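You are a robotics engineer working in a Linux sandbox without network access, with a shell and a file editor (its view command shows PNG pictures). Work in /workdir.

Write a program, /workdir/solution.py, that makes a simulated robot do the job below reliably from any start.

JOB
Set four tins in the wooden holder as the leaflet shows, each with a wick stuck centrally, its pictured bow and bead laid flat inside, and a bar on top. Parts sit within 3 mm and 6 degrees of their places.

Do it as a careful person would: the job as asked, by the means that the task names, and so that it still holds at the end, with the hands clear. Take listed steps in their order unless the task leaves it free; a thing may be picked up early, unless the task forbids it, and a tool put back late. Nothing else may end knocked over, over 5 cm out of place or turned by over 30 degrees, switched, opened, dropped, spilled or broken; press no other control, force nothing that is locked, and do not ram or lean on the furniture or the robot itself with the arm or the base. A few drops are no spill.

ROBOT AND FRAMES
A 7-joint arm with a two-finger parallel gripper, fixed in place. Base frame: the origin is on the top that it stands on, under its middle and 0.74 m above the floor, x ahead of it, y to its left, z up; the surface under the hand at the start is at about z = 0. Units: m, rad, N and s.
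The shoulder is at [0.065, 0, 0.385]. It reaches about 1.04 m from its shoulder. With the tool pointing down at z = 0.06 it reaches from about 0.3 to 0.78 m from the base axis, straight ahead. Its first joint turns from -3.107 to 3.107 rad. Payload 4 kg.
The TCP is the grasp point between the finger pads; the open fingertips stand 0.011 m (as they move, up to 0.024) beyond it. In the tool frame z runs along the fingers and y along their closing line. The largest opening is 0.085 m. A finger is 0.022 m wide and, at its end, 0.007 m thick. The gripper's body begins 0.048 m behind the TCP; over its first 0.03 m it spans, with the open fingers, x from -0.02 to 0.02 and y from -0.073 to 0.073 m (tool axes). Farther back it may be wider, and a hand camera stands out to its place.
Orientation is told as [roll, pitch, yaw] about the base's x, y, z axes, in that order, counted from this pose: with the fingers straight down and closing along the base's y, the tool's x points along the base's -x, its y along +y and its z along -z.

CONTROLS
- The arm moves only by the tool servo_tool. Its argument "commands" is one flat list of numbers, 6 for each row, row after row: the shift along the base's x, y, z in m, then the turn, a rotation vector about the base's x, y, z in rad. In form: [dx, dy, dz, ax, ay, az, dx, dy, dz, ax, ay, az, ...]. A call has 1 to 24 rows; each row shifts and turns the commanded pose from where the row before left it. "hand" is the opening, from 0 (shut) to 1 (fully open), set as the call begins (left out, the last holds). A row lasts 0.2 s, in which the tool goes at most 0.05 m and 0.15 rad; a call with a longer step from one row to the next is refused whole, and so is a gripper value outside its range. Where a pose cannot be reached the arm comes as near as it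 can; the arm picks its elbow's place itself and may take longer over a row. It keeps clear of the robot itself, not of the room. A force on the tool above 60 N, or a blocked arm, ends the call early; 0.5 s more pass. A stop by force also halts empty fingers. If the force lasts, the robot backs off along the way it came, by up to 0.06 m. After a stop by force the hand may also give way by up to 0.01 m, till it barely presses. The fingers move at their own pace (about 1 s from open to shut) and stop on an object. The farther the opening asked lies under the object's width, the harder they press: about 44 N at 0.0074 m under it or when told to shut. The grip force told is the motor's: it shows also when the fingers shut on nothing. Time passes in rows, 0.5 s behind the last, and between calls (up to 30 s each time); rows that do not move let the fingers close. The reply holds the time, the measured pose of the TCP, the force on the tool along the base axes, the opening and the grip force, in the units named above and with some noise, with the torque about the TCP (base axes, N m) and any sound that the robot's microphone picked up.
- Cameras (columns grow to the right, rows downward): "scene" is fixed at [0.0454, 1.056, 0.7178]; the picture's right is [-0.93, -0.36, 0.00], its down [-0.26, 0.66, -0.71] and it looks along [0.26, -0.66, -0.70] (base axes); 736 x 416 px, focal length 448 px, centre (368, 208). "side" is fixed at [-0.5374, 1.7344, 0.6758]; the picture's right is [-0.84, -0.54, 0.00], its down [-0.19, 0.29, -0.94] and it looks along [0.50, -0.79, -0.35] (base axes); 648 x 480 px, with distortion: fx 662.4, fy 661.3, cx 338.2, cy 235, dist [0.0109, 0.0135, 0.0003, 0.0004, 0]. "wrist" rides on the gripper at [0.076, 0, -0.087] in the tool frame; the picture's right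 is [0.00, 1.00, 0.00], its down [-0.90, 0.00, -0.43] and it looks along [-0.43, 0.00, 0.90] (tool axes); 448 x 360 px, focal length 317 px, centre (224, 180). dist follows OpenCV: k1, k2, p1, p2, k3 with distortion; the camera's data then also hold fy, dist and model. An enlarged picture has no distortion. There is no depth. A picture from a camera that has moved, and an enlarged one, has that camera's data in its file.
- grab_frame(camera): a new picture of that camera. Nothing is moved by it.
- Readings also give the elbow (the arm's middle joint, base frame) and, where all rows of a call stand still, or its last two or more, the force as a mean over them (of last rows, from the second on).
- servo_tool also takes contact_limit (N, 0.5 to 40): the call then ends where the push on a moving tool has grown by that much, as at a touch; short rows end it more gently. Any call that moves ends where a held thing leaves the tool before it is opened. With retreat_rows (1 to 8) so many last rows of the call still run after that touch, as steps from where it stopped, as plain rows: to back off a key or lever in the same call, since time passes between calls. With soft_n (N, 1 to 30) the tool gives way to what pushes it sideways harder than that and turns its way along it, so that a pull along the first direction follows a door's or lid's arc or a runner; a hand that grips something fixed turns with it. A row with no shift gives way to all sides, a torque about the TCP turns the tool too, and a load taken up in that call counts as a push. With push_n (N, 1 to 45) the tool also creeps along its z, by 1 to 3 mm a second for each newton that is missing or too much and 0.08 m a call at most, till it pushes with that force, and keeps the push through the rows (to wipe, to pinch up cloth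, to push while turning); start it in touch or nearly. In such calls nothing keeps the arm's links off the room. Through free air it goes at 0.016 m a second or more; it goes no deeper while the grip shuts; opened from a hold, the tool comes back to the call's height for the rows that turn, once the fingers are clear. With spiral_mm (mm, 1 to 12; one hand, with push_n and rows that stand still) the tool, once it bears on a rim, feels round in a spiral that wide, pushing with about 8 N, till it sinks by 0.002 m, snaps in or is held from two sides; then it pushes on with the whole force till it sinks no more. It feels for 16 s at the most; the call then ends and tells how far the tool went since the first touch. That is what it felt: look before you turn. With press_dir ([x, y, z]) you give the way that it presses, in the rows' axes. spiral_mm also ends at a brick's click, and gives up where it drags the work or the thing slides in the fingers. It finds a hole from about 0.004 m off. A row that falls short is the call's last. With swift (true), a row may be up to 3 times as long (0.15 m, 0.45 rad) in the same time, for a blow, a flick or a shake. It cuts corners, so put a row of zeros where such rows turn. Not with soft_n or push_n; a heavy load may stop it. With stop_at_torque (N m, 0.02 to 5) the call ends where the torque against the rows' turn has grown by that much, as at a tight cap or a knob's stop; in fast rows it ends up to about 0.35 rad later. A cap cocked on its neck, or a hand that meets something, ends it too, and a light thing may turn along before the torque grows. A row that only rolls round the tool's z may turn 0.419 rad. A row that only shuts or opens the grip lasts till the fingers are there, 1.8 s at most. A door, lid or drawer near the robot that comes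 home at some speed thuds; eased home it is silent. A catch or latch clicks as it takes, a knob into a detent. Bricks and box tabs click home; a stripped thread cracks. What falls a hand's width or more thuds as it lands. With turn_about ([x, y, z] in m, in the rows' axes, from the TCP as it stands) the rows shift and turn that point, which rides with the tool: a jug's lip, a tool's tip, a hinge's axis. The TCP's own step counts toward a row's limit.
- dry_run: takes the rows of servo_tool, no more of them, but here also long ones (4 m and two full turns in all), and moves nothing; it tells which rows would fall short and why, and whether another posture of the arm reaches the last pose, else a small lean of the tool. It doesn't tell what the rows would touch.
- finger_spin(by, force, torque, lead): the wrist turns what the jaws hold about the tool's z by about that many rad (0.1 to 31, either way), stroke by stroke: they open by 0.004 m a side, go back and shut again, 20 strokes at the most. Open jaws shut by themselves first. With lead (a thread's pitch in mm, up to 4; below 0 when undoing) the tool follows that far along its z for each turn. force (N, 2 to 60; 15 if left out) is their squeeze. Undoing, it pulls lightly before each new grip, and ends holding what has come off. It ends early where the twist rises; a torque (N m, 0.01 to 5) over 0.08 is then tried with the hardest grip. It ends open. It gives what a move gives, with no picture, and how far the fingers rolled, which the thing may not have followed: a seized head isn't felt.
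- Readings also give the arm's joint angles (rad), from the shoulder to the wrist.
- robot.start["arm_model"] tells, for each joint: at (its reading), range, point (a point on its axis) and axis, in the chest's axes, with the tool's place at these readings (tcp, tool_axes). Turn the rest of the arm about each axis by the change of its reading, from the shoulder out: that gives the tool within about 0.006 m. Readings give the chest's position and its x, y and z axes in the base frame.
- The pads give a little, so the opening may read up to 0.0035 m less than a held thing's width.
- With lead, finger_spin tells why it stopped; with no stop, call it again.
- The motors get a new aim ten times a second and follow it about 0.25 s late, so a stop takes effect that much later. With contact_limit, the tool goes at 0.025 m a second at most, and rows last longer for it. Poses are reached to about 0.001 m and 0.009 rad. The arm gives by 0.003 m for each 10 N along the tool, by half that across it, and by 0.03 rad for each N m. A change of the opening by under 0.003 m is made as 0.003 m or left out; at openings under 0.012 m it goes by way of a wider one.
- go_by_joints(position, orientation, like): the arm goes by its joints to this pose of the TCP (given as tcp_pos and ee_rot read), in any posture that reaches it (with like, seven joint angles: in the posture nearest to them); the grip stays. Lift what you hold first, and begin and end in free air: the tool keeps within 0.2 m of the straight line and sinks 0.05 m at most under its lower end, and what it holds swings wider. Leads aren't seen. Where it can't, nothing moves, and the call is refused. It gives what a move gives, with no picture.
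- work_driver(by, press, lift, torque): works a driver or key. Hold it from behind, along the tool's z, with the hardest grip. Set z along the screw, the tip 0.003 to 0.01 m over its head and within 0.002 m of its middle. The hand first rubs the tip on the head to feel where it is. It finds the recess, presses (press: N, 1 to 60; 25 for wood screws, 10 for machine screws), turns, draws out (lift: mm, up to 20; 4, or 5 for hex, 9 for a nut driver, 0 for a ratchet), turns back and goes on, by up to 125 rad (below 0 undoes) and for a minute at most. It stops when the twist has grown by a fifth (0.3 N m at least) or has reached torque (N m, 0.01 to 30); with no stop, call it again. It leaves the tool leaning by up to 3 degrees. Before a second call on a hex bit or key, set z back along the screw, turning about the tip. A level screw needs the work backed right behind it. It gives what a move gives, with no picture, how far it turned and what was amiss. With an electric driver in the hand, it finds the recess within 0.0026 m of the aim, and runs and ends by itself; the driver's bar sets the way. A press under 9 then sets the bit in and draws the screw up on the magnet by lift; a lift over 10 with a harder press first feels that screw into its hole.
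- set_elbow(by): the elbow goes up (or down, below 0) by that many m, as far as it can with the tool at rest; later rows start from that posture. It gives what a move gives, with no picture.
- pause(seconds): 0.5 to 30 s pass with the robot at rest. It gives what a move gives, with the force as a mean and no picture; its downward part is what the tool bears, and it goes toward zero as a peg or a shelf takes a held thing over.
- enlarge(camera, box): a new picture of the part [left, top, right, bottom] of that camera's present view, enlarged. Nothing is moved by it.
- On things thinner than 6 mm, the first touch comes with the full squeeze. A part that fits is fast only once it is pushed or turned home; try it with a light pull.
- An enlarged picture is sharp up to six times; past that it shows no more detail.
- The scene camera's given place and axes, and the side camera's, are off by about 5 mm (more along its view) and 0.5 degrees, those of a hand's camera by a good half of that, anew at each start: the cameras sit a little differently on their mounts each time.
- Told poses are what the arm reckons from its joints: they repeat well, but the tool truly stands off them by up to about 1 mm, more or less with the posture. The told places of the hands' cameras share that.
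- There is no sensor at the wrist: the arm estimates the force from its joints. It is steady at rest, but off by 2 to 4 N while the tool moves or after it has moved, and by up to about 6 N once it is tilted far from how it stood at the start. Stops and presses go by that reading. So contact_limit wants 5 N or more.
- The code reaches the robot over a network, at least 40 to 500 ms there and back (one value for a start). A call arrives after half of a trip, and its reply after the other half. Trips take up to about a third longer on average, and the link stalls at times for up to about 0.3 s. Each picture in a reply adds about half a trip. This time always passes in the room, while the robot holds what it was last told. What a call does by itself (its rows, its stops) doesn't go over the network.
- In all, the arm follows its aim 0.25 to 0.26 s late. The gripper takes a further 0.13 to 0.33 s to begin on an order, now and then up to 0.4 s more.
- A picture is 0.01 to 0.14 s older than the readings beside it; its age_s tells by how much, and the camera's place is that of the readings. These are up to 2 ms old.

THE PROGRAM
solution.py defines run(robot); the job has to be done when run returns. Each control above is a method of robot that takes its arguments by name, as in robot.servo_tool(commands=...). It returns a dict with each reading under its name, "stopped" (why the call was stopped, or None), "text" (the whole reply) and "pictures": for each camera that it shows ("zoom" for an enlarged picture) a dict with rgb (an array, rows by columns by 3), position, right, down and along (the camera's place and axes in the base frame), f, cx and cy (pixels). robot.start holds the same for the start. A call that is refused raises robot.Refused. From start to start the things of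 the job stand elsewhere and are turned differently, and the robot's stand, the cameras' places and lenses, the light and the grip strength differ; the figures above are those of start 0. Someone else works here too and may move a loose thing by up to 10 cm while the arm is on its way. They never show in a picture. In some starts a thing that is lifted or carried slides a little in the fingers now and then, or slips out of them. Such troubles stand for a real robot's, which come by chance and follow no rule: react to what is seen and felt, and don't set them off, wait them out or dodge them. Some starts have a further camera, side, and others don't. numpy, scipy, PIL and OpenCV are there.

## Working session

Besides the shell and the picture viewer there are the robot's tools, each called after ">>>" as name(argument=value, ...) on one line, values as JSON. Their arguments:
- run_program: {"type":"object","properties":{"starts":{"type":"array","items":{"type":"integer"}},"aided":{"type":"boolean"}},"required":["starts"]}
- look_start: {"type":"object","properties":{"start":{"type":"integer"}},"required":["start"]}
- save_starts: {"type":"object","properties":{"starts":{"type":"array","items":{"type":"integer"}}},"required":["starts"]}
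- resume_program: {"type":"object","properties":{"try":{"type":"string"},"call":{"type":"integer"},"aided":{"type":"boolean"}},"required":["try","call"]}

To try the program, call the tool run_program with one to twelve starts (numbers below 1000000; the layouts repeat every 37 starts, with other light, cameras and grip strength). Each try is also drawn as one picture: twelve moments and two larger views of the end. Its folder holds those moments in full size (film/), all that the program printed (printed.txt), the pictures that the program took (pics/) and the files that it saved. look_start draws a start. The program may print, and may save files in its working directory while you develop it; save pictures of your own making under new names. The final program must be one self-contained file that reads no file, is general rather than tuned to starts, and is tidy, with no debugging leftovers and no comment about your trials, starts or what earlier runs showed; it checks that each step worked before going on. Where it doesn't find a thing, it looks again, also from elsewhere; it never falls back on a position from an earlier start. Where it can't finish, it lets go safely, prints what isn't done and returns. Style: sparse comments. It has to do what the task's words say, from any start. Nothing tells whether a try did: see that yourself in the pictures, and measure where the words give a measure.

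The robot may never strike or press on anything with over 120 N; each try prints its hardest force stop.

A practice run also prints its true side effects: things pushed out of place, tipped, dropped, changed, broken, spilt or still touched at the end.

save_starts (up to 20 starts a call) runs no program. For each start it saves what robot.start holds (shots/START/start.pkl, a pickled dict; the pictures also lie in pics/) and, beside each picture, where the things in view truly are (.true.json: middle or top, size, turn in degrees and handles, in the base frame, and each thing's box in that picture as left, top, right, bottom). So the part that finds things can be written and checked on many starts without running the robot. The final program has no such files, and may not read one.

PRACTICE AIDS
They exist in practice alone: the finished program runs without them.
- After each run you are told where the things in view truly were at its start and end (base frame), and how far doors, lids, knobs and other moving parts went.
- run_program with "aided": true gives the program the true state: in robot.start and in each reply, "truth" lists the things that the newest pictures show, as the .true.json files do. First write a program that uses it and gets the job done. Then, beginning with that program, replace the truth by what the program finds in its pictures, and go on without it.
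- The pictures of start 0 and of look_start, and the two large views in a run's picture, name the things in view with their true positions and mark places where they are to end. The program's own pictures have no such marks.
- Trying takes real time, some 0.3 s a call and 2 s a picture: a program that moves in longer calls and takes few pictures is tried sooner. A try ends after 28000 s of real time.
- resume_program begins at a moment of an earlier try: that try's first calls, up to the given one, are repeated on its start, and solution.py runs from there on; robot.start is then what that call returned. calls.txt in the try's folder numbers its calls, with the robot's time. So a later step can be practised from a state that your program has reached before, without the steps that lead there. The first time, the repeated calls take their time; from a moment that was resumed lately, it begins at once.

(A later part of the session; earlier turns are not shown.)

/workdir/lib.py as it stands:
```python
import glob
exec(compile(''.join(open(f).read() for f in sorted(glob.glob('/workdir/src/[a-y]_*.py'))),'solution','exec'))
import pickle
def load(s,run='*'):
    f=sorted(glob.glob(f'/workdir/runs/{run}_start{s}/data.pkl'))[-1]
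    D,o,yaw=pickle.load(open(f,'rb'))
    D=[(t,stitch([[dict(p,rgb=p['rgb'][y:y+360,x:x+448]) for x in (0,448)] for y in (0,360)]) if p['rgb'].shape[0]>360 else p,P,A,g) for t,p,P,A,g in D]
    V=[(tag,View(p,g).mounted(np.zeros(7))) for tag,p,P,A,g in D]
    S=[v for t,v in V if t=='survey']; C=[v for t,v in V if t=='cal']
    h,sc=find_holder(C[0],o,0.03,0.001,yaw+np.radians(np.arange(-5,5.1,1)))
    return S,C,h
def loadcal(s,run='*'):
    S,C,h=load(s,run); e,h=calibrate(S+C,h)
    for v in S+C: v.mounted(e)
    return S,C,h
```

```bash
cd /workdir && cat src/g_job.py src/z_run.py; cat exp/dev.py; cat exp/drag.py; cat build.sh res.sh lg
```

```text
# ---------------------------------------------------------------- the job

BOW_OUT, BEAD_OUT, BAR_SEAT = 0.0093, -0.0125, TIN_H - 0.002
GOOD_FIT = {"tin": 0.55, "wick": 0.45, "bow": 0.55, "bead": 0.55, "bar": 0.6}


class Slid(Trouble):
    """The part is still held, but no longer as it was taken."""


class Job:
    def __init__(self, robot):
        self.robot, self.arm = robot, Arm(robot)
        self.mount = np.zeros(7)
        self.world = None
        self.done = {kind: [None] * 4 for kind in ("tin", "wick", "bow", "bead", "bar")}
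        self.held = self.grip = None
        self.ghosts, self.surveys, self.patience = [], 0, 6

    # ---- looking

    def picture(self):
        return View(self.robot.grab_frame(camera="wrist")["pictures"]["wrist"], self.arm.gap).mounted(self.mount)

    def enlarged(self, box):
        return self.robot.enlarge(camera="wrist", box=[int(round(x)) for x in box])["pictures"]["zoom"]

    def sharp_picture(self):
        h, w = self.robot.start["pictures"]["wrist"]["rgb"].shape[:2]
        tiles = [[self.enlarged([x, y, x + w / 2, y + h / 2]) for x in (0, w / 2)] for y in (0, h / 2)]
        return View(stitch(tiles), self.arm.gap).mounted(self.mount)

    def close_up(self, point, half):
        lens = self.robot.start["pictures"]["wrist"]
        size = np.array(lens["rgb"].shape[1::-1], float)
        d = CAMERA_AXES @ (self.arm.pose.into(point) - CAMERA_AT) - self.mount[:3]
        reach = size / 2 * np.clip(2 * lens["f"] * half / d[2] / size[1], 1 / 6, 1)
        middle = np.clip([lens["cx"], lens["cy"]] + lens["f"] * d[:2] / d[2], reach, size - reach)
        return View(self.enlarged([*(middle - reach), *(middle + reach)]), self.arm.gap).mounted(self.mount)

    def refit(self, part, views, **options):
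        if part.kind == "wick":
            return fit_wick(views, part, **options)
        if part.kind in ("bow", "bead"):
            return fit_trinket(views, part, self.world.palette, self.world.of("wick"), **options)
        return (fit_tin if part.kind == "tin" else fit_bar)(views, part, **options)

    def look_at(self, part, **options):
        """The part as the hand's camera shows it from where the hand is."""
        half = {"tin": 0.038, "wick": 0.034, "bar": 0.046}.get(part.kind, 0.02)
        if part.kind == "wick":
            options = {"lift": 0.0003, "held": self.held is not None, **options}
        return self.refit(part, [self.close_up(part.middle, half)], **options)

    def look_round(self, point, half, count=2):
        """Close-ups of a place from several sides."""
        clearance, views, sides = self.world.obstacles(), [], []
        for _ in range(count):
            options = []
            for side, slant in itertools.product(all_round(), np.radians([-20, -10, 10, 20])):
                pose = camera_pose(point, 0.21, side, slant)
                way = np.sin(slant) * unit(side)
                if within_reach(pose) and all(np.linalg.norm(way - other) > 0.3 for other in sides):
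                    options.append((strain(pose) + 0.2 * abs(pose.twist - self.arm.twist) - abs(slant), pose, way))
            for _, pose, way in sorted(options, key=lambda option: option[0]):
                if clearance(pose, self.arm.gap) > 0.015:
                    self.travel(pose)
                    views.append(self.close_up(point, half))
                    sides.append(way)
                    break
        return views

    def overview(self, holder):
        """Pictures of the bench round the holder from well above everything; each call takes others."""
        arm, views = self.arm, []
        arm.open_to(FULL_GAP)
        self.check(arm.shift(max(0.0, 0.31 - arm.pose.p[2]) * UP, 0.04))
        stand = np.vstack([shell(*STAND, 0.02), shell(*POLE, 0.02)])
        frame = Frame(holder.origin, holder.yaw + 0.3 * np.sin(2.0 * self.surveys))
        for row, y in enumerate((-0.32, -0.16, 0.0, 0.16, 0.31)):
            for x in (0.19, 0.0, -0.19)[::1 - 2 * (row % 2)]:
                options = []
                for side, slant in itertools.product(all_round(), np.radians([0, 10, -10, 20, -20, 30, -30])):
                    pose = camera_pose(frame.out([x, y]), 0.41 / np.cos(slant), side, slant)
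                    pose = pose.moved(max(0.0, 0.285 - lowest(pose, body_boxes(arm.gap) + finger_boxes(arm.gap))) * UP)
                    over_bench = min(apart(pose.wrist + SHOULDER, p) for p in np.linspace(SHOULDER, holder.origin, 5)) < 0.3
                    if within_reach(pose) and over_bench and apart(pose.p, holder.origin) < 0.42:
                        habit = 0.15 * abs(pose.twist - 0.8 * np.sin(2.5 * self.surveys)) + 0.1 * abs(pose.twist - arm.twist)
                        options.append((4 * abs(slant) + habit, pose))
                for _, pose in sorted(options, key=lambda option: option[0]):
                    path = sweep(arm.pose, arm.twist, pose)
                    if all(box_gap(p.into(stand), body_boxes(arm.gap)) > 0.03 for p in path[len(path) // 3:]):
                        self.check(arm.follow(path))
                        arm.raise_elbow()
                        arm.rest(1)
                        views.append(self.sharp_picture())
                        break
        self.surveys += 1
        return views

    def find_the_holder(self):
        arm, picture = self.arm, self.robot.start["pictures"]["scene"]
        for swing in (0.4, -0.8, 0.0):
            holder, score = find_holder(View(picture), SHOULDER, 0.8, 0.004, np.radians(np.arange(0, 360, 4)))
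            if score > 0.72:
                return holder
            self.check(arm.shift(max(0.0, 0.33 - arm.pose.p[2]) * UP, 0.04))
            aside = carried(arm.pose, Part("", SHOULDER), SHOULDER, swing)
            self.check(arm.follow(line(arm.pose, aside)))
            picture = self.robot.grab_frame(camera="scene")["pictures"]["scene"]
        raise Trouble("the holder was not found")

    def get_bearings(self):
        """Finds the holder, calibrates the hand's camera on its labels and maps the bench."""
        holder = self.find_the_holder()
        views = self.overview(holder)
        matches = [find_holder(view, holder.origin, 0.04, 0.0015, holder.yaw + np.radians(quarter + np.arange(-6, 6.1, 1.5)))
                   for view in showing(views, holder.origin)[:3] for quarter in (0, 90, 180, 270)]
        holder = max(matches, key=lambda match: match[1])[0]
        self.apply(*calibrate(views, holder), views)
        self.world = World(views, self.holder)
        near, clearance = [], self.world.obstacles()
        for twist, slant, distance, aside in ((0, 0, 0.27, 0), (1.3, -0.35, 0.3, 0.03), (2.4, -0.05, 0.25, 0),
                                              (1.2, 0.1, 0.36, -0.09), (0, -0.45, 0.3, 0), (-1.2, 0.1, 0.33, 0.09),
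                                              (-2.4, -0.27, 0.28, 0), (-1.4, 0, 0.24, 0)):
            side = heading(holder.origin - SHOULDER) + twist
            pose = camera_pose(Frame(holder.origin, side).out([-0.02, aside], HOLDER_TOP), distance, side, slant)
            if within_reach(pose) and clearance(pose, FULL_GAP) > 0.02:
                self.travel(pose)
                near.append(self.picture())
        self.apply(*calibrate(views + near, self.holder), views)
        self.world.holder = self.holder
        self.world.map(views)
        self.take_stock(views)

    def apply(self, mount, holder, views):
        self.mount, self.holder, self.arm.level = mount, holder, mount[6]
        self.arm.note(self.arm.reply)
        for view in views:
            view.mounted(mount)

    def look_again(self):
        views = self.overview(self.world.holder)
        self.world.map(views)
        self.take_stock(views)

    def take_stock(self, views):
        """Lists anew all the parts that are not in their places."""
        world = self.world
        world.parts = [part for part in world.parts if part.placed]
        area, palette = world.area, world.palette

        def fitted(spots):
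            spots = [replace(p, foot=at_height(p.foot, world.floor(p.foot))) for p in spots if not world.cluttered(p.foot)]
            return [self.refit(p, showing(views, p.foot + 0.01 * UP)[:4]) for p in spots[:150]]

        def keep(found, most=4):
            for part in sorted(found, key=lambda part: -part.score):
                others = world.of(part.kind)
                known = any(apart(part.middle, other.middle) < 0.009 for other in others + self.ghosts)
                if part.score > GOOD_FIT[part.kind] and len(others) < most and not known:
                    world.parts.append(part)

        keep(fitted(spot_tins(views, area, palette)))
        keep(fitted(spot_bars(views, area, palette, world.holder)))
        if len(world.of("wick")) < 4:
            keep([wick for wick in fitted(spot_standing_wicks(views, area, palette)) if wick.score > 0.55])
        if len(world.of("wick")) < 4:
            keep([fit_lying_wick(showing(views, wick.middle)[:4], wick)
                  for wick in spot_lying_wicks(views, area, palette) if not world.cluttered(wick.middle)])
        keep(fitted(spot_trinkets(views, area, palette, world.holder)), most=12)

    # ---- moving

    def check(self, stopped):
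        if stopped:
            raise Trouble(f"the arm was stopped: {stopped}")

    def load(self):
        if self.held is None:
            return []
        local = self.grip.pose.into(np.vstack([body_points(self.held), self.held.foot]))
        return [(local.min(0), local.max(0))]

    def travel(self, goal):
        """Goes to a pose in free air, no higher than the things on the way demand."""
        arm, load, clearance = self.arm, self.load(), self.world.obstacles([self.held])
        for height in np.arange(min(arm.pose.p[2], goal.p[2]), 0.34, 0.012):
            up, over = (pose.moved(max(0.0, height - pose.p[2]) * UP) for pose in (arm.pose, goal))
            path = sweep(up, arm.twist, over)
            if all(clearance(pose, arm.gap, load) > 0.007 and lowest(pose, finger_boxes(arm.gap) + load) > 0.008
                   for pose in path):
                break
        self.check(arm.follow(line(arm.pose, up) + [up] + path + [over] + line(over, goal)))
        arm.raise_elbow()
        if np.linalg.norm(arm.pose.p - goal.p) > 0.002 or np.linalg.norm(arm.pose.axes - goal.axes) > 0.02:
            if np.linalg.norm(arm.pose.p - goal.p) < 0.06:
                self.check(arm.follow(line(arm.pose, goal)))
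        if np.linalg.norm(arm.pose.p - goal.p) > 0.005 or np.linalg.norm(arm.pose.axes - goal.axes) > 0.07:
            raise Trouble("the arm did not reach its pose")

    def approach(self, goal, way, last=0.008):
        """Goes along `way` to `last` before a pose and lines up with it there."""
        before = goal.moved(-last * way)
        self.check(self.arm.follow(line(self.arm.pose, before, 0.015)))
        self.check(self.arm.settle(before))

    def feel(self, by):
        """Goes on gently; tells whether that ended at a touch. A true touch stops the hand twice."""
        arm, way = self.arm, by / np.linalg.norm(by)
        goal, touch = arm.pose.p + by, None
        while arm.shift(by, 0.003, contact_limit=5):
            if self.held and not self.holding():
                raise Trouble(f"the {self.held.kind} slipped out")
            left = (goal - arm.pose.p) @ way
            if left < 0.0015 or (touch is not None and touch - left < 0.001):
                return True
            by, touch = left * way, left
        return False

    def holding(self):
        return abs(self.arm.gap - self.grip.width) < (0.0012 if self.grip.width < 0.01 else 0.0022)

    # ---- taking

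    def places(self, part, k):
        """Where the part may end in pocket k, as (foot, yaw)."""
        yaw = self.world.holder.yaw
        if part.kind == "tin":
            return [(self.world.pocket(k), a) for a in all_round()]
        tin = self.done["tin"][k]
        if part.kind == "wick":
            return [(tin.foot + TIN_FLOOR * UP, a) for a in all_round()]
        if part.kind == "bar":
            return [(at_height(self.done["wick"][k].foot, tin.foot[2] + BAR_SEAT), yaw + a) for a in (0, np.pi)
                    for yaw in [yaw + np.pi / 2]]
        middle = (self.world.pocket(k) + self.done["wick"][k].foot) / 2
        return [(Frame(middle, yaw).out([BOW_OUT if part.kind == "bow" else BEAD_OUT, 0], tin.foot[2] + TIN_FLOOR), yaw)]

    def best_pose(self, part, grip, places, skip=()):
        """The easiest of the poses that bring the part to one of the places, with its cost and place."""
        clearance, best = self.world.obstacles([part, *skip]), (np.inf, None, None)
        if part.kind == "bead":
            part = replace(part, yaw=heading(grip.pose.axes[:, 2]))
        poses = [(carried(grip.pose, part, *place), place) for place in places]
        for pose, place in sorted(poses, key=lambda option: strain(option[0])):
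            if strain(pose) < best[0] and within_reach(pose) and within_reach(pose.moved(0.06 * UP)):
                cost = strain(pose) + risk(min(clearance(pose.moved(rise * UP), grip.wide) for rise in (0, 0.025)))
                best = min(best, (cost, pose, place), key=lambda option: option[0])
        return best

    def sight(self, k):
        """Looks at the tin of pocket k from where the hand is; what is in the tin goes with it."""
        tin = self.done["tin"][k]
        before = tin.foot
        self.update(tin, self.look_at(tin))
        for part in self.contents(k)[1:]:
            part.foot = part.foot + tin.foot - before
        return tin

    def contents(self, k):
        return [parts[k] for parts in self.done.values() if parts[k]]

    def plan(self, parts, k):
        """The part and grip that promise the safest way to pocket k; with k None, to anywhere."""
        options = [(grip.cost + strain(grip.pose) + (0 if grip.direct else 2), part, grip)
                   for part in parts for grip in GRIPS[part.kind](part, self.world)
                   if within_reach(grip.pose) and within_reach(grip.hover)]
        clearances, rated = {part: self.world.obstacles([part]) for part in parts}, []
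        for cost, part, grip in sorted(options, key=lambda option: option[0]):
            if len(rated) >= 4 and cost > sorted(option[0] for option in rated)[3]:
                break
            lifted = 0.004 * (part.lying and not grip.rights)
            cost += risk(min(clearances[part](grip.pose.backed(back), grip.wide) for back in (lifted, 0.02, 0.04, 0.065)))
            if grip.direct and k is not None:
                placing = self.best_pose(part, grip, self.places(part, k), self.contents(k))[0]
                grip.direct = placing < 4
                cost += placing if grip.direct else 2
            rated.append((cost, part, grip))
        for cost, part, grip in sorted(rated, key=lambda option: option[0])[:12]:
            if cost < 14 and self.arm.can_follow(sweep(self.arm.pose, self.arm.twist, grip.hover)[::2] + [grip.hover, grip.pose]):
< truncated lines 282-404 >
...t(foot, 0.0), yaw, UP.copy()
        self.let_go()

    def handy(self, part):
        """Whether a part that lay so could be taken in the grip that it needs next."""
        if part.lying:
            part = replace(part, foot=at_height(part.foot, TAB_R), axis=np.cos(0.12) * unit(part.yaw) - np.sin(0.12) * UP)
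        clearance = self.world.obstacles([self.held])
        return any((grip.direct or grip.rights) and within_reach(grip.pose) and within_reach(grip.hover)
                   and strain(grip.pose) < 0.3 and min(clearance(p, grip.wide) for p in (grip.pose, grip.hover)) > 0.005
                   for grip in GRIPS[part.kind](part, self.world))

    def carry_over(self, k, rise):
        """Brings the held part above its place in pocket k; gives that place."""
        _, pose, place = self.best_pose(self.held, self.grip, self.places(self.held, k), self.contents(k))
        if pose is None:
            raise Slid(f"the {self.held.kind} cannot reach its place in this grip")
        self.travel(pose.moved(rise * UP))
        return place

    def confirm(self, part, k, foot, yaw, slack):
        """Looks at a part that was let go; counts it as done if it lies in its place."""
        part.foot, part.axis = foot, UP.copy()
        part.yaw = part.yaw if yaw is None else yaw
        self.update(part, self.look_at(part))
        if apart(part.foot, foot) > slack or (yaw is not None and abs(wrap(part.yaw - yaw)) > np.radians(5)):
            raise Trouble(f"the {part.kind} is not in its place")
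        part.placed, self.done[part.kind][k] = True, part

    def put_tin(self, k):
        arm, tin = self.arm, self.held
        foot, _ = self.carry_over(k, 0.02)
        goal = self.line_up(foot, None, 0.003)
        self.approach(goal, -UP, 0.011)
        self.feel(goal.p - 0.002 * UP - arm.pose.p)
        if arm.pose.p[2] > goal.p[2] + 0.003:
            self.check(arm.shift(0.02 * UP))
            raise Slid("the tin does not go into its pocket")
        self.let_go(0.067)
        self.confirm(tin, k, foot, None, 0.002)

    def put_wick(self, k):
        arm, wick, tin = self.arm, self.held, self.done["tin"][k]
        foot, _ = self.carry_over(k, 0.035)
        self.update(tin, self.look_at(tin))
        goal = self.line_up(at_height(tin.foot, foot[2]), None, 0.003)
        for attempt in range(7):
            self.approach(goal, -UP, 0.005)
            if not self.feel(-0.01 * UP) or abs(arm.pose.p[2] - goal.p[2]) > 0.005:
                self.check(arm.shift(0.035 * UP))
                raise Slid("the wick does not meet the tin's floor where it should")
            self.update(tin, self.look_at(tin))
            seen = self.look_at(replace(self.in_hand(), foot=at_height(self.in_hand().foot, foot[2])))
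            goal = arm.pose.moved(at_height(tin.foot - seen.foot, 0.0))
            if apart(seen.foot, tin.foot) < 0.0008 + 0.0002 * attempt and self.stick(tin, 0.0015 + 0.0003 * attempt):
                break
        else:
            self.check(arm.shift(0.035 * UP))
            raise Trouble("the wick does not stick")
        self.let_go(0.014)
        wick.placed, self.done["wick"][k] = True, wick
        self.update(tin, self.look_at(tin))
        self.confirm(wick, k, at_height(tin.foot, foot[2]), None, 0.003)

    def stick(self, tin, depth):
        """Presses the held wick on; tells whether the tin then comes up with it."""
        arm, low = self.arm, self.arm.pose
        self.check(arm.shift(-depth * UP, 0.001))
        arm.rest(12)
        self.check(arm.shift((depth + 0.01) * UP, 0.002))
        view, merits = [self.close_up(tin.middle, 0.042)], []
        for by in (arm.pose.p - low.p, 0.0):
            seen = fit_tin(view, replace(tin, foot=tin.foot + by), (0.002, 0.001))
            merits.append(seen.score - apart(seen.foot, tin.foot + by) / 0.005)
        if merits[0] > merits[1]:
            self.check(arm.shift(low.p + 0.0012 * UP - arm.pose.p, 0.002))
        return merits[0] > merits[1]

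    def put_bow(self, k):
        """The fingers straddle the wick and drop the bow from as low as they fit into the tin."""
        arm, bow = self.arm, self.held
        foot, yaw = self.carry_over(k, 0.064)
        goal = self.line_up(foot + 0.0095 * UP, yaw, 0.0015)
        self.approach(goal, -UP, 0.056)
        self.approach(goal, -UP, 0.018)
        self.feel(goal.p - arm.pose.p)
        self.let_go(0.0245, then=0.016, way=0.07 * UP)
        self.confirm(bow, k, foot, yaw, 0.0026)

    def put_bead(self, k):
        arm, bead = self.arm, self.held
        foot, yaw = self.carry_over(k, 0.064)
        goal = self.line_up(foot + 0.0004 * UP, None, 0.0015)
        way = 0.015 * unit(yaw) + 0.07 * UP
        self.approach(goal, -way / 0.07, 0.056)
        self.approach(goal, -way / 0.07, 0.012)
        self.feel(goal.p - arm.pose.p)
        self.let_go(0.016, way=way)
        self.confirm(bead, k, foot, None, 0.0026)

    def put_bar(self, k):
        arm, bar, wick = self.arm, self.held, self.done["wick"][k]
        foot, yaw = self.carry_over(k, 0.042)
        tip = wick.foot + WICK_H * wick.axis
        goal = self.line_up(at_height(tip, foot[2]), yaw, 0.003)
        self.approach(goal, -UP, tip[2] + 0.003 - foot[2])
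        self.feel(goal.p - 0.002 * UP - arm.pose.p)
        if arm.pose.p[2] > goal.p[2] + 0.003:
            self.check(arm.shift((tip[2] + 0.012 - self.in_hand().foot[2]) * UP))
            raise Slid("the bar does not go over the wick")
        self.let_go(0.022)
        self.confirm(bar, k, foot, yaw, 0.0026)

    # ---- the steps

    def loose(self, kind, k):
        parts = self.world.of(kind, placed=False)
        if kind in ("bow", "bead"):
            inks = self.world.palette.inks[kind]

            def unlike(part, ink):
                return np.linalg.norm((part.tone - ink)[1:])

            parts = [part for part in parts if unlike(part, inks[k]) < min(0.45, 0.1 + min(unlike(part, ink) for ink in inks))]
        return parts

    def in_the_way(self, k):
        """Loose parts where the tin of pocket k has to go."""
        return [part for part in self.world.parts if not part.placed and part.kind != "tin"
                and np.linalg.norm((body_points(part) - self.world.pocket(k))[:, :2], axis=1).min() < TIN_R + 0.005]

    def unload(self):
        """Puts down what is still held and gets the hand clear."""
        arm = self.arm
        if self.held and self.holding():
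            try:
                self.check(arm.shift(0.02 * UP))
                self.park()
            except Trouble:
                arm.shift(-max(0.0, lowest(arm.pose, finger_boxes(arm.gap) + self.load())) * UP, 0.004, contact_limit=5)
                arm.open_to(arm.gap + 0.004)
        self.held = None
        arm.shift(-0.04 * arm.pose.axes[:, 2])

    def step(self, kind, k):
        setbacks = 0
        for _ in range(16):
            try:
                blocking = self.in_the_way(k) if kind == "tin" else []
                parts = blocking or self.loose(kind, k)
                if not parts:
                    raise Trouble(f"no {kind} was found")
                self.take(parts, None if blocking else k)
                if self.grip.direct and not blocking:
                    getattr(self, "put_" + kind)(k)
                    return
                self.park()
            except Trouble as trouble:
                print(f"{kind} {k + 1}: {trouble}")
                if self.done[kind][k]:
                    return
                setbacks += 1
                if setbacks == self.patience:
                    break
                self.unload()
                self.look_again()
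        raise Trouble(f"{kind} {k + 1} could not be put in")

    def work(self):
        self.get_bearings()
        for kind in self.done:
            for k in range(4):
                if kind == "bar":
                    wick = self.done["wick"][k]
                    self.update(wick, fit_wick(self.look_round(wick.middle, 0.036), wick, lift=0.0005, sway=0.05))
                self.step(kind, k)

    def finish(self):
        self.unload()
        self.arm.shift(max(0.0, 0.2 - self.arm.pose.p[2]) * UP, 0.03)
        missing = [f"{kind} {k + 1}" for kind, parts in self.done.items() for k in range(4) if not parts[k]]
        print("Not done: " + ", ".join(missing) if missing else "All four tins are ready.")


def run(robot):
    job = Job(robot)
    try:
        job.work()
    except (Trouble, robot.Refused) as trouble:
        print(f"Stopping: {trouble}")
    finally:
        job.finish()
import time, pickle
np.set_printoptions(suppress=True, linewidth=200, precision=2)
class PK(pickle.Pickler):
    def persistent_id(self,o):
        if isinstance(o,type) and globals().get(o.__name__) is o: return o.__name__
class UP_(pickle.Unpickler):
    def persistent_load(self,name): return globals()[name]
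class Proxy:
    def __init__(s,r): s.r,s.n,s.truth=r,0,None
    def __getattr__(s,k):
        f=getattr(s.r,k)
        if k in('start','Refused'): return f
        def g(**kw):
            s.n+=1; rep=f(**kw)
            if rep.get('truth') and k in('enlarge','grab_frame'): s.truth=rep['truth']
            return rep
        return g
def run(robot):
    robot=Proxy(robot)
    if 'STATE' in globals():
        robot.start=dict(robot.r.start,pictures={'wrist':dict(rgb=np.zeros((360,448,3)),f=316.9,cx=224.,cy=180.)})
    job = Job(robot); job.patience=3; t0=time.time(); LOG=open('log.txt','w'); VIEWS=[]
    def log(*a): print(f'{job.arm.reply["clock"]:.0f}s', *a, file=LOG, flush=True)
    def loc(p):
        h=job.world.holder
        return f'{p.kind} {np.append(h.into(p.foot),p.foot[2])*1000} yaw {np.degrees(wrap(p.yaw-h.yaw)):.1f}'+(f' ax {p.axis}' if p.kind=='wick' else '')+f' sc {p.score:.2f}'
    def hook(obj,name,after):
        f=getattr(obj,name)
        def g(*a,**k):
            r=f(*a,**k); after(r,*a,**k); return r
        setattr(obj,name,g)
    hook(job,'take_stock',lambda r,v:(log('STOCK',round(time.time()-t0),*['\n    '+loc(p) for p in job.world.parts if not p.placed]),pickle.dump(([(x.rgb.clip(0,255).astype(np.uint8),x.told,x.f,x.centre,x.gap) for x in v],job.mount,job.holder.origin,job.holder.yaw),open(f'survey{job.surveys}.pkl','wb'))))
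    hook(job,'apply',lambda r,m,h,v:log('mount',m*1000,h.origin*1000,np.degrees(h.yaw)))
    hook(job,'plan',lambda r,ps,k:log('PLAN',k,loc(r[0]),'cost',round(r[1].cost,2),'direct',r[1].direct,'rights',r[1].rights,'lean',np.degrees(r[1].pose.tilt).round(),'twist',round(r[1].pose.twist,2),'w',r[1].wide))
    n=[0]
    def true(p):
        T=robot.truth; T=T.get('things',[]) if isinstance(T,dict) else T or []
        T=[t for t in T if p.kind==t['name'].split()[-1]]
        if not T: return ''
        t=min(T,key=lambda t:apart(t['centre'],p.middle)); h=job.world.holder
        return f"TRUE {np.append(h.into(np.array(t['centre'])),t['centre'][2])*1000} yaw {np.degrees(wrap(np.radians(t['yaw']+90)-h.yaw)):.0f} tilt {t['tilt']}"
    def seen(r,p,**k): log('  look #%d'%n[0],loc(r),'d',np.round(job.world.holder.into(r.foot)-job.world.holder.into(p.foot),5)*1000,round(np.degrees(wrap(r.yaw-p.yaw)),1),true(r))
    step=job.step; job.true=true
    def dumped(kind,k):
        PK(open(f'state_{kind}{k}_{robot.n}.pkl','wb')).dump({a:getattr(job,a) for a in('mount','world','done','holder','ghosts','surveys')}); step(kind,k)
    job.step=dumped
    hook(job,'look_at',seen)
    def keep(r,*a): VIEWS.append((r.rgb.astype(np.uint8),r.told,r.f,r.centre,r.gap)); n[0]=len(VIEWS)-1
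    hook(job,'close_up',keep)
    hook(job,'feel',lambda r,by:log('  feel',by*1000,r,'z',round(job.arm.pose.p[2]*1000,1),'F',job.arm.force))
    hook(job,'take',lambda r,*a:log('  took gap',job.arm.gap,job.arm.reply['grip_force'],'q',np.round(job.arm.reply['joint angles'],1)))
    hook(job,'stick',lambda r,t,d:log('  stick',d,r))
    hook(job,'park',lambda r:log('  parked'))
    hook(job,'study',lambda r,w:log('  studied',loc(w)))
    hook(job.arm,'note',lambda r,rep:r and log('  STOP',r[:150],'gap',rep['finger_gap']))
    hook(job.arm,'can_follow',lambda r,p:r or log('  dry run says no'))
    import builtins
    globals()['print']=lambda *a,**k:(builtins.print(*a,**k), k.get('file') or builtins.print('!!',*a,file=LOG,flush=True))
    try:
        if 'STATE' in globals():
            import io,zlib,base64
            job.__dict__.update(UP_(io.BytesIO(zlib.decompress(base64.b64decode(STATE)))).load())
            job.arm.level=job.mount[6]; job.arm.note(job.arm.reply); job.arm.rest(1)
            experiment(job,log)
        else: job.work()
    except (Trouble, robot.Refused) as trouble:
        print(f"Stopping: {trouble}")
    finally:
        job.finish()
        pickle.dump((VIEWS,job.mount,job.holder.origin,job.holder.yaw),open('views.pkl','wb'))
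        print('real',round(time.time()-t0))
def experiment(job,log):
    arm=job.arm
    def top(k,kinds=('wick','bow')):
        side=job.holder.yaw
        pose=camera_pose(job.done['tin'][k].foot,0.2,side,0.0)
        job.travel(pose); arm.rest(1)
        v=job.close_up(job.done['tin'][k].foot+0.005*UP,0.024); S={}
        for kind in kinds:
            p=job.done[kind][k]
            s=S[kind]=job.refit(p,[v],**({'lift':0.0003,'held':True} if p.kind=='wick' else {}))
            p.foot=at_height(s.foot,p.foot[2]); p.yaw=s.yaw
        log('TOP',(job.holder.into(S['bow'].foot)-job.holder.into(S['wick'].foot))*1000,round(np.degrees(wrap(S['bow'].yaw-job.holder.yaw)),1),round(S['bow'].score,2),job.true(p))
    arm.open_to(0.010)
    for k in (1,2,0):
        top(k)
        for step in range(7):
            bow=job.done['bow'][k]; yaw=job.holder.yaw
            axes=tool_axes(yaw)
            goal=pad_on(bow.frame.out([0.006,0],bow.foot[2]+0.0078),axes,0.010,PAD_HALF)
            job.travel(goal.moved(0.055*UP))
            job.approach(goal,-UP,0.004)
            t=job.feel(-0.007*UP); z=arm.pose.p[2]-goal.p[2]
            arm.shift(-0.0008*UP); p0=arm.pose.p; f0=arm.force
            want=0.0005 if step<6 else -0.003
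            for _ in range(14):
                left=want-(arm.pose.p-p0)@unit(yaw)
                if left*np.sign(want)<0.0001: break
                arm.shift(np.sign(want)*max(0.0002,0.5*abs(left))*unit(yaw))
            log('drag',t,round(z*1000,1),(arm.pose.p-p0)*1000,f0,arm.force,_)
            arm.shift(0.003*UP,0.001); arm.shift(0.055*UP,0.012)
            top(k)
#!/bin/bash
cat src/[a-y]_*.py ${1:-src/z_run.py} > solution.py
#!/bin/bash
# res.sh RUN START KINDk EXPFILE
f=$(ls runs/$1_start$2/state_$3_*.pkl); ./build.sh exp/dev.py; cat $4 >> solution.py
python -c "import zlib,base64;print('STATE=',base64.b64encode(zlib.compress(open('$f','rb').read())))" >> solution.py; echo $f; ls -la solution.py
#!/bin/bash
# lg RUN START [grep pattern]
grep -v '^    ' runs/$1_start$2/log.txt | sed "s,STOP stopped in row.*as much as was asked.*gap,touch gap,; s,direct ,D,; s,rights ,R," | tr -s " " | cut -c1-140
```

```bash
cd /workdir && sed -n 278,410p src/g_job.py; ls exp runs | head -80
```

```text
                cost += placing if grip.direct else 2
            rated.append((cost, part, grip))
        for cost, part, grip in sorted(rated, key=lambda option: option[0])[:12]:
            if cost < 14 and self.arm.can_follow(sweep(self.arm.pose, self.arm.twist, grip.hover)[::2] + [grip.hover, grip.pose]):
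                return part, grip
        raise Trouble(f"there is no way to take a {parts[0].kind}")

    def update(self, part, seen):
        if seen.score < GOOD_FIT[part.kind]:
            raise Trouble(f"a {part.kind} is not where it was")
        part.foot, part.yaw, part.axis, part.score = seen.foot, seen.yaw, seen.axis, seen.score

    def study(self, wick):
        """Makes sure of a lying wick from near by."""
        seen = fit_lying_wick(self.look_round(wick.middle, 0.06), wick)
        if seen.score < GOOD_FIT["wick"]:
            self.ghosts.append(wick)
        self.update(wick, seen)

    def take(self, parts, k):
        arm = self.arm
        part, grip = self.plan(parts, k)
        if part.lying:
            self.study(part)
            part, grip = self.plan([part], k)
        for _ in range(3):
            arm.open_to(grip.wide)
            self.travel(grip.hover)
            planned = replace(part)
            self.update(part, self.look_at(part))
            grip.pose = carried(grip.pose, planned, at_height(part.foot, planned.foot[2]), part.yaw)
            if apart(part.foot, planned.foot) < 0.003 and abs(wrap(part.yaw - planned.yaw)) < 0.12:
                break
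            part, grip = self.plan([part], k)
        else:
            raise Trouble(f"a {part.kind} does not hold still")
        way = grip.pose.axes[:, 2]
        self.approach(grip.pose, way, {"tin": 0.02, "wick": 0.012 if part.lying else 0.026}.get(part.kind, 0.014))
        touched = self.feel(grip.pose.p - arm.pose.p)
        if part.lying and grip.pose.into(part.middle)[2] > 0 and not touched and lowest(grip.pose, finger_boxes(0.0023)) < self.world.floor(part.middle) + 0.001:
            touched = self.feel(-0.002 * UP)
        if touched and arm.pose.p[2] - grip.pose.p[2] > 0.003:
            arm.shift(-0.05 * way)
            raise Trouble(f"something is in the way of a {part.kind}")
        self.check(arm.shift(0.0005 * UP) if touched else arm.settle(grip.pose))
        arm.open_to(grip.squeeze)
        arm.rest(2)
        self.held, self.grip = part, grip
        if not self.holding():
            self.let_go()
            raise Trouble(f"the grip on a {part.kind} failed")
        grip.pose = arm.pose
        self.check(arm.shift(0.012 * UP, 0.006))
        self.check(arm.shift(-0.03 * way, 0.015))
        if not self.holding():
            raise Trouble(f"the {part.kind} slipped out")

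    def in_hand(self):
        """Where the held part would be if it had stayed as it was taken."""
        part, spin = self.held, self.arm.pose.axes @ self.grip.pose.axes.T
        return replace(part, foot=self.arm.pose.out(self.grip.pose.into(part.foot)), axis=spin @ part.axis,
                       yaw=heading(spin @ unit(part.yaw)))

    def line_up(self, foot, yaw, slack):
        """Looks at the held part; gives the pose that brings it to its place."""
        expected = self.in_hand()
        seen = self.look_at(expected)
        if not self.holding():
            raise Trouble(f"the {seen.kind} slipped out")
        if seen.score < 0.8 * GOOD_FIT[seen.kind] or apart(seen.foot, expected.foot) > slack:
            raise Slid(f"the {seen.kind} has slid in the fingers")
        return carried(self.arm.pose, replace(seen, foot=at_height(seen.foot, expected.foot[2])), foot,
                       seen.yaw if yaw is None else yaw)

    def let_go(self, gap=None, then=None, way=None):
        arm, wide = self.arm, self.grip.wide
        self.held = None
        arm.open_to(gap or wide)
        arm.rest(1)
        if then:
            arm.open_to(then)
        self.check(arm.shift(-0.065 * arm.pose.axes[:, 2] if way is None else way, 0.012))
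        arm.rest(1)

    # ---- putting down

    def free_spots(self, part):
        """Bare places on the bench with room all round, the handiest first."""
        world = self.world
        spots = world.holder.out(lattice((-0.3, -0.3), (0.3, 0.3), 0.02))
        taken = np.vstack([world.fixtures, world.furniture] + [body_points(p) for p in world.parts if p is not part])
        room = cKDTree(taken[:, :2]).query(spots[:, :2])[0] - (0.03 if part.kind in ("tin", "bar") or part.lying else 0.01)
        out = np.linalg.norm((spots - SHOULDER)[:, :2], axis=1)
        costs = (4 * ramp(room, 0.07 if part.lying else 0.045, 0.01) + 10 * np.maximum(abs(out - 0.47) - 0.1, 0)
                 + 2 * np.linalg.norm(spots - part.foot, axis=1) + np.linalg.norm(spots - world.holder.origin, axis=1))
        return [spots[k] for k in np.argsort(costs) if room[k] > 0.012 and not world.cluttered(spots[k])
                and world.floor(spots[k]) == 0]

    def park(self):
        """Sets the held part down on the bench, where it can be taken in a better grip."""
        arm, part, grip = self.arm, self.held, self.grip
        goal, height = part, 0.0
        if grip.rights:
            spin = Rotation.align_vectors([UP], [part.axis])[0].as_matrix()
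            grip = replace(grip, pose=Pose(part.foot + spin @ (grip.pose.p - part.foot), spin @ grip.pose.axes))
            goal = replace(part, axis=UP.copy())
        elif part.lying:
            height = max(TAB_R, part.foot[2] - lowest(grip.pose, finger_boxes(grip.width)))
        best = (np.inf, None, None)
        for rank, spot in enumerate(self.free_spots(part)[:40:3]):
            places = [(at_height(spot - goal.lying * WICK_H / 2 * unit(a), height + 0.0007), a) for a in all_round(12)]
            if goal.lying or part.kind in ("bow", "bar"):
                places = [place for place in places if self.handy(replace(goal, foot=place[0], yaw=place[1]))]
            cost, pose, place = self.best_pose(goal, grip, places, [part])
            best = min(best, (cost + 0.05 * rank, pose, place), key=lambda option: option[0])
            if best[0] < 0.3 + 0.05 * rank:
                break
        if best[0] > 4:
            raise Trouble(f"there is no room to set a {part.kind} down")
        _, pose, (foot, yaw) = best
        self.travel(pose.moved(0.025 * UP))
        self.approach(pose, -UP, 0.01)
        self.feel(pose.p - arm.pose.p)
        if goal.lying:
            part.foot, part.yaw, part.axis = at_height(foot, TAB_R), yaw, np.cos(0.12) * unit(yaw) - np.sin(0.12) * UP
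        else:
            part.foot, part.yaw, part.axis = at_height(foot, 0.0), yaw, UP.copy()
        self.let_go()

    def handy(self, part):
        """Whether a part that lay so could be taken in the grip that it needs next."""
        if part.lying:
            part = replace(part, foot=at_height(part.foot, TAB_R), axis=np.cos(0.12) * unit(part.yaw) - np.sin(0.12) * UP)
exp:
bead.py
dev.py
drag.py
leaf.py
lobes.py
lobes2.py
stick.py
survey.py
v.py

runs:
002_start1
003_start2
004_start0
005_start0
006_start0
007_start0
008_start0
009_start0
010_start0
011_start0
012_start0
013_start0
014_start0
015_start0
016_start0
017_start16
017_start7
018_start15
018_start16
018_start18
018_start7
019_start0
020_start0
020_start2
020_start5
021_start0
021_start2
021_start5
022_start0
022_start2
022_start5
023_start0
023_start2
023_start5
024_start0
024_start2
024_start5
025_start2
026_start2
027_start0
028_start0
029_start0
030_start0
031_start0
```

```bash
cd /workdir && cat ed.py vv.py; cat shots/0/pics/*wrist*.true.json | head -c 2500; ls runs/024_start0
```

```text
def sub(f,a,b,n=1):
    p=f'/workdir/src/{f}.py'; s=open(p).read()
    assert s.count(a)>=1, ('missing',f,a[:70])
    assert n!=1 or s.count(a)==1, ('dup',f,a[:70])
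    open(p,'w').write(s.replace(a,b))
def fn(f,name,new):
    """replace def/class block by name"""
    import re
    p=f'/workdir/src/{f}.py'; L=open(p).read().split('\n')
    idx=[i for i,l in enumerate(L) if re.match(r'\s*(def|class) '+name+r'\b',l)]
    assert len(idx)==1,(name,idx)
    i=idx[0]; ind=len(L[i])-len(L[i].lstrip()); j=i+1
    while j<len(L) and (not L[j].strip() or len(L[j])-len(L[j].lstrip())>ind): j+=1
    while not L[j-1].strip(): j-=1
    if not new.strip():
        while j<len(L) and not L[j].strip(): j+=1
        L[i:j]=[]
    else: L[i:j]=new.strip('\n').split('\n')
    open(p,'w').write('\n'.join(L))
from lib import *
from tools import *
def views(run):
    V,mount,o,yaw=pickle.load(open(run+'/views.pkl','rb'))
    return [mk(v,mount) for v in V],Frame(o,yaw)
def mk(v,mount):
    rgb,told,f,c,gap=v
    return View(dict(rgb=rgb,position=told[0],right=told[1][0],down=told[1][1],along=told[1][2],f=f,cx=c[0]+.5,cy=c[1]+.5),gap).mounted(mount)
def survey(run,n=1):
    V,mount,o,yaw=pickle.load(open(f'{run}/survey{n}.pkl','rb'))
    return [mk(v,mount) for v in V],Frame(o,yaw)
def bgr(v,mask=False):
    im=v.rgb.clip(0,255).astype(np.uint8)[:,:,::-1].copy()
    if mask:
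        cs,_=cv2.findContours(np.uint8(v.free<.5),cv2.RETR_LIST,cv2.CHAIN_APPROX_NONE); cv2.drawContours(im,cs,-1,(0,0,255),1)
    return im
def dots(im,v,pts,col=(0,255,0)):
    for p in v.project(pts): cv2.circle(im,tuple(int(round(x*8)) for x in p),8,col,-1,cv2.LINE_AA,3)
    return im
import re
np.set_printoptions(suppress=True,precision=2,linewidth=200)
def looks(run):
    V,h=views(run); L={}
    for l in open(run+'/log.txt'):
        m=re.search(r'look #(\d+) (\w+) \[(.*?)\] yaw (\S+)(?: ax \[(.*?)\])?',l)
        if m:
            x=np.array(m[3].split(),float)/1000
            L[int(m[1])]=Part(m[2],h.out(x[:2],x[2]),h.yaw+np.radians(float(m[4])),np.array(m[5].split(),float) if m[5] else UP)
    return V,h,L
def show(run,ks,cols=3,scale=1.0,marks=True):
    V,h,L=looks(run); ims=[]
    for k in ks:
        im=bgr(V[k],marks)
        if k in L and marks: dots(im,V[k],body_points(L[k]))
        cv2.putText(im,str(k),(3,14),0,.5,(0,255,255)); ims.append(im)
    montage(ims,cols,scale=scale)
def crop(v,p,half,out=330):
    c=v.project(p); r=half*v.scale(p); s=out/2/r
    M=np.array([[s,0,out/2-s*c[0]],[0,s,out/2-s*c[1]]])
    im=cv2.warpAffine(bgr(v),M,(out,out),flags=cv2.INTER_CUBIC)
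    def mark(P,col=(0,255,0)):
        for q in v.project(P)*s+M[:,2]: cv2.circle(im,tuple(int(x) for x in q),1,col,-1)
        return im
    return im,mark
{"time_s": 0.0, "things": [{"name": "unwicked tin", "centre": [0.212, 0.672, 0.013], "size": [0.057, 0.057, 0.026], "yaw": -129.0, "tilt": 0, "foot_top_z": [0.0, 0.026], "box": [311, 180, 354, 221]}, {"name": "tabbed wick", "centre": [0.19, 0.301, 0.027], "size": [0.015, 0.015, 0.054], "yaw": -136.0, "tilt": 0, "foot_top_z": [0.0, 0.054], "box": [44, 176, 67, 200]}, {"name": "puffy black bow", "centre": [0.251, 0.247, 0.008], "size": [0.023, 0.013, 0.008], "yaw": -80.0, "tilt": 0, "foot_top_z": [0.004, 0.012], "box": [26, 215, 43, 226]}, {"name": "large yellow bead", "centre": [0.209, 0.201, 0.011], "size": [0.015, 0.014, 0.014], "yaw": -90.0, "tilt": 0, "foot_top_z": [0.004, 0.018]}, {"name": "wick bar", "centre": [0.468, 0.701, 0.006], "size": [0.076, 0.014, 0.011], "yaw": 145.0, "tilt": 0, "foot_top_z": [0.0, 0.011], "box": [306, 307, 342, 340]}, {"name": "unwicked tin", "centre": [0.073, 0.474, 0.013], "size": [0.057, 0.057, 0.026], "yaw": 24.0, "tilt": 0, "foot_top_z": [0.0, 0.026], "box": [157, 74, 207, 125]}, {"name": "tabbed wick", "centre": [0.37, 0.261, 0.027], "size": [0.015, 0.015, 0.054], "yaw": 70.0, "tilt": 0, "foot_top_z": [0.0, 0.054]}, {"name": "puffy red bow", "centre": [0.167, 0.247, 0.008], "size": [0.023, 0.013, 0.008], "yaw": -105.0, "tilt": 0, "foot_top_z": [0.004, 0.012], "box": [8, 161, 27, 174]}, {"name": "large green bead", "centre": [0.293, 0.201, 0.011], "size": [0.015, 0.014, 0.014], "yaw": -90.0, "tilt": 0, "foot_top_z": [0.004, 0.018], "box": [3, 241, 15, 251]}, {"name": "wick bar", "centre": [0.348, 0.554, 0.006], "size": [0.076, 0.014, 0.011], "yaw": -97.0, "tilt": 0, "foot_top_z":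 [0.0, 0.011], "box": [218, 263, 267, 279]}, {"name": "unwicked tin", "centre": [0.39, 0.443, 0.013], "size": [0.057, 0.057, 0.026], "yaw": 142.0, "tilt": 0, "foot_top_z": [0.0, 0.026], "box": [155, 278, 192, 314]}, {"name": "tabbed wick", "centre": [0.391, 0.089, 0.027], "size": [0.015, 0.015, 0.054], "yaw": -164.0, "tilt": 0, "foot_top_z": [0.0, 0.054]}, {"name": "puffy blue bow", "centre": [0.293, 0.247, 0.008], "size": [0.023, 0.013, 0.008], "yaw": -90.0, "tilt": 0, "foot_top_z": [0.004, 0.012], "box": [33, 239, 49, 248]}, {"name": "large pink bead", "centre": [0.167, 0.201, 0.011], "size": [0.015, 0.014, 0.014], "yaw": -90.0, "tilt": 0, "foot_top_z": [0.004, 0.018]}, {"name": "wick bar", "centre": [0.25, 0.568, 0.006], "size": [0.076, 0.014, 0.011], "yaw": 98.0, "tilt": 0, "foot_top_z": [0.0, 0.011], "box": [227, 210, 280, 228]}, {"name": "calls.txt
film
film.png
log.txt
pics
printed.txt
solution.py
state_bead0_640.pkl
state_bow0_487.pkl
state_bow1_513.pkl
state_bow2_544.pkl
state_bow3_596.pkl
state_tin0_104.pkl
state_tin1_126.pkl
state_tin2_151.pkl
state_tin3_180.pkl
state_wick0_308.pkl
state_wick1_347.pkl
state_wick2_390.pkl
state_wick3_429.pkl
survey1.pkl
survey2.pkl
views.pkl
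```

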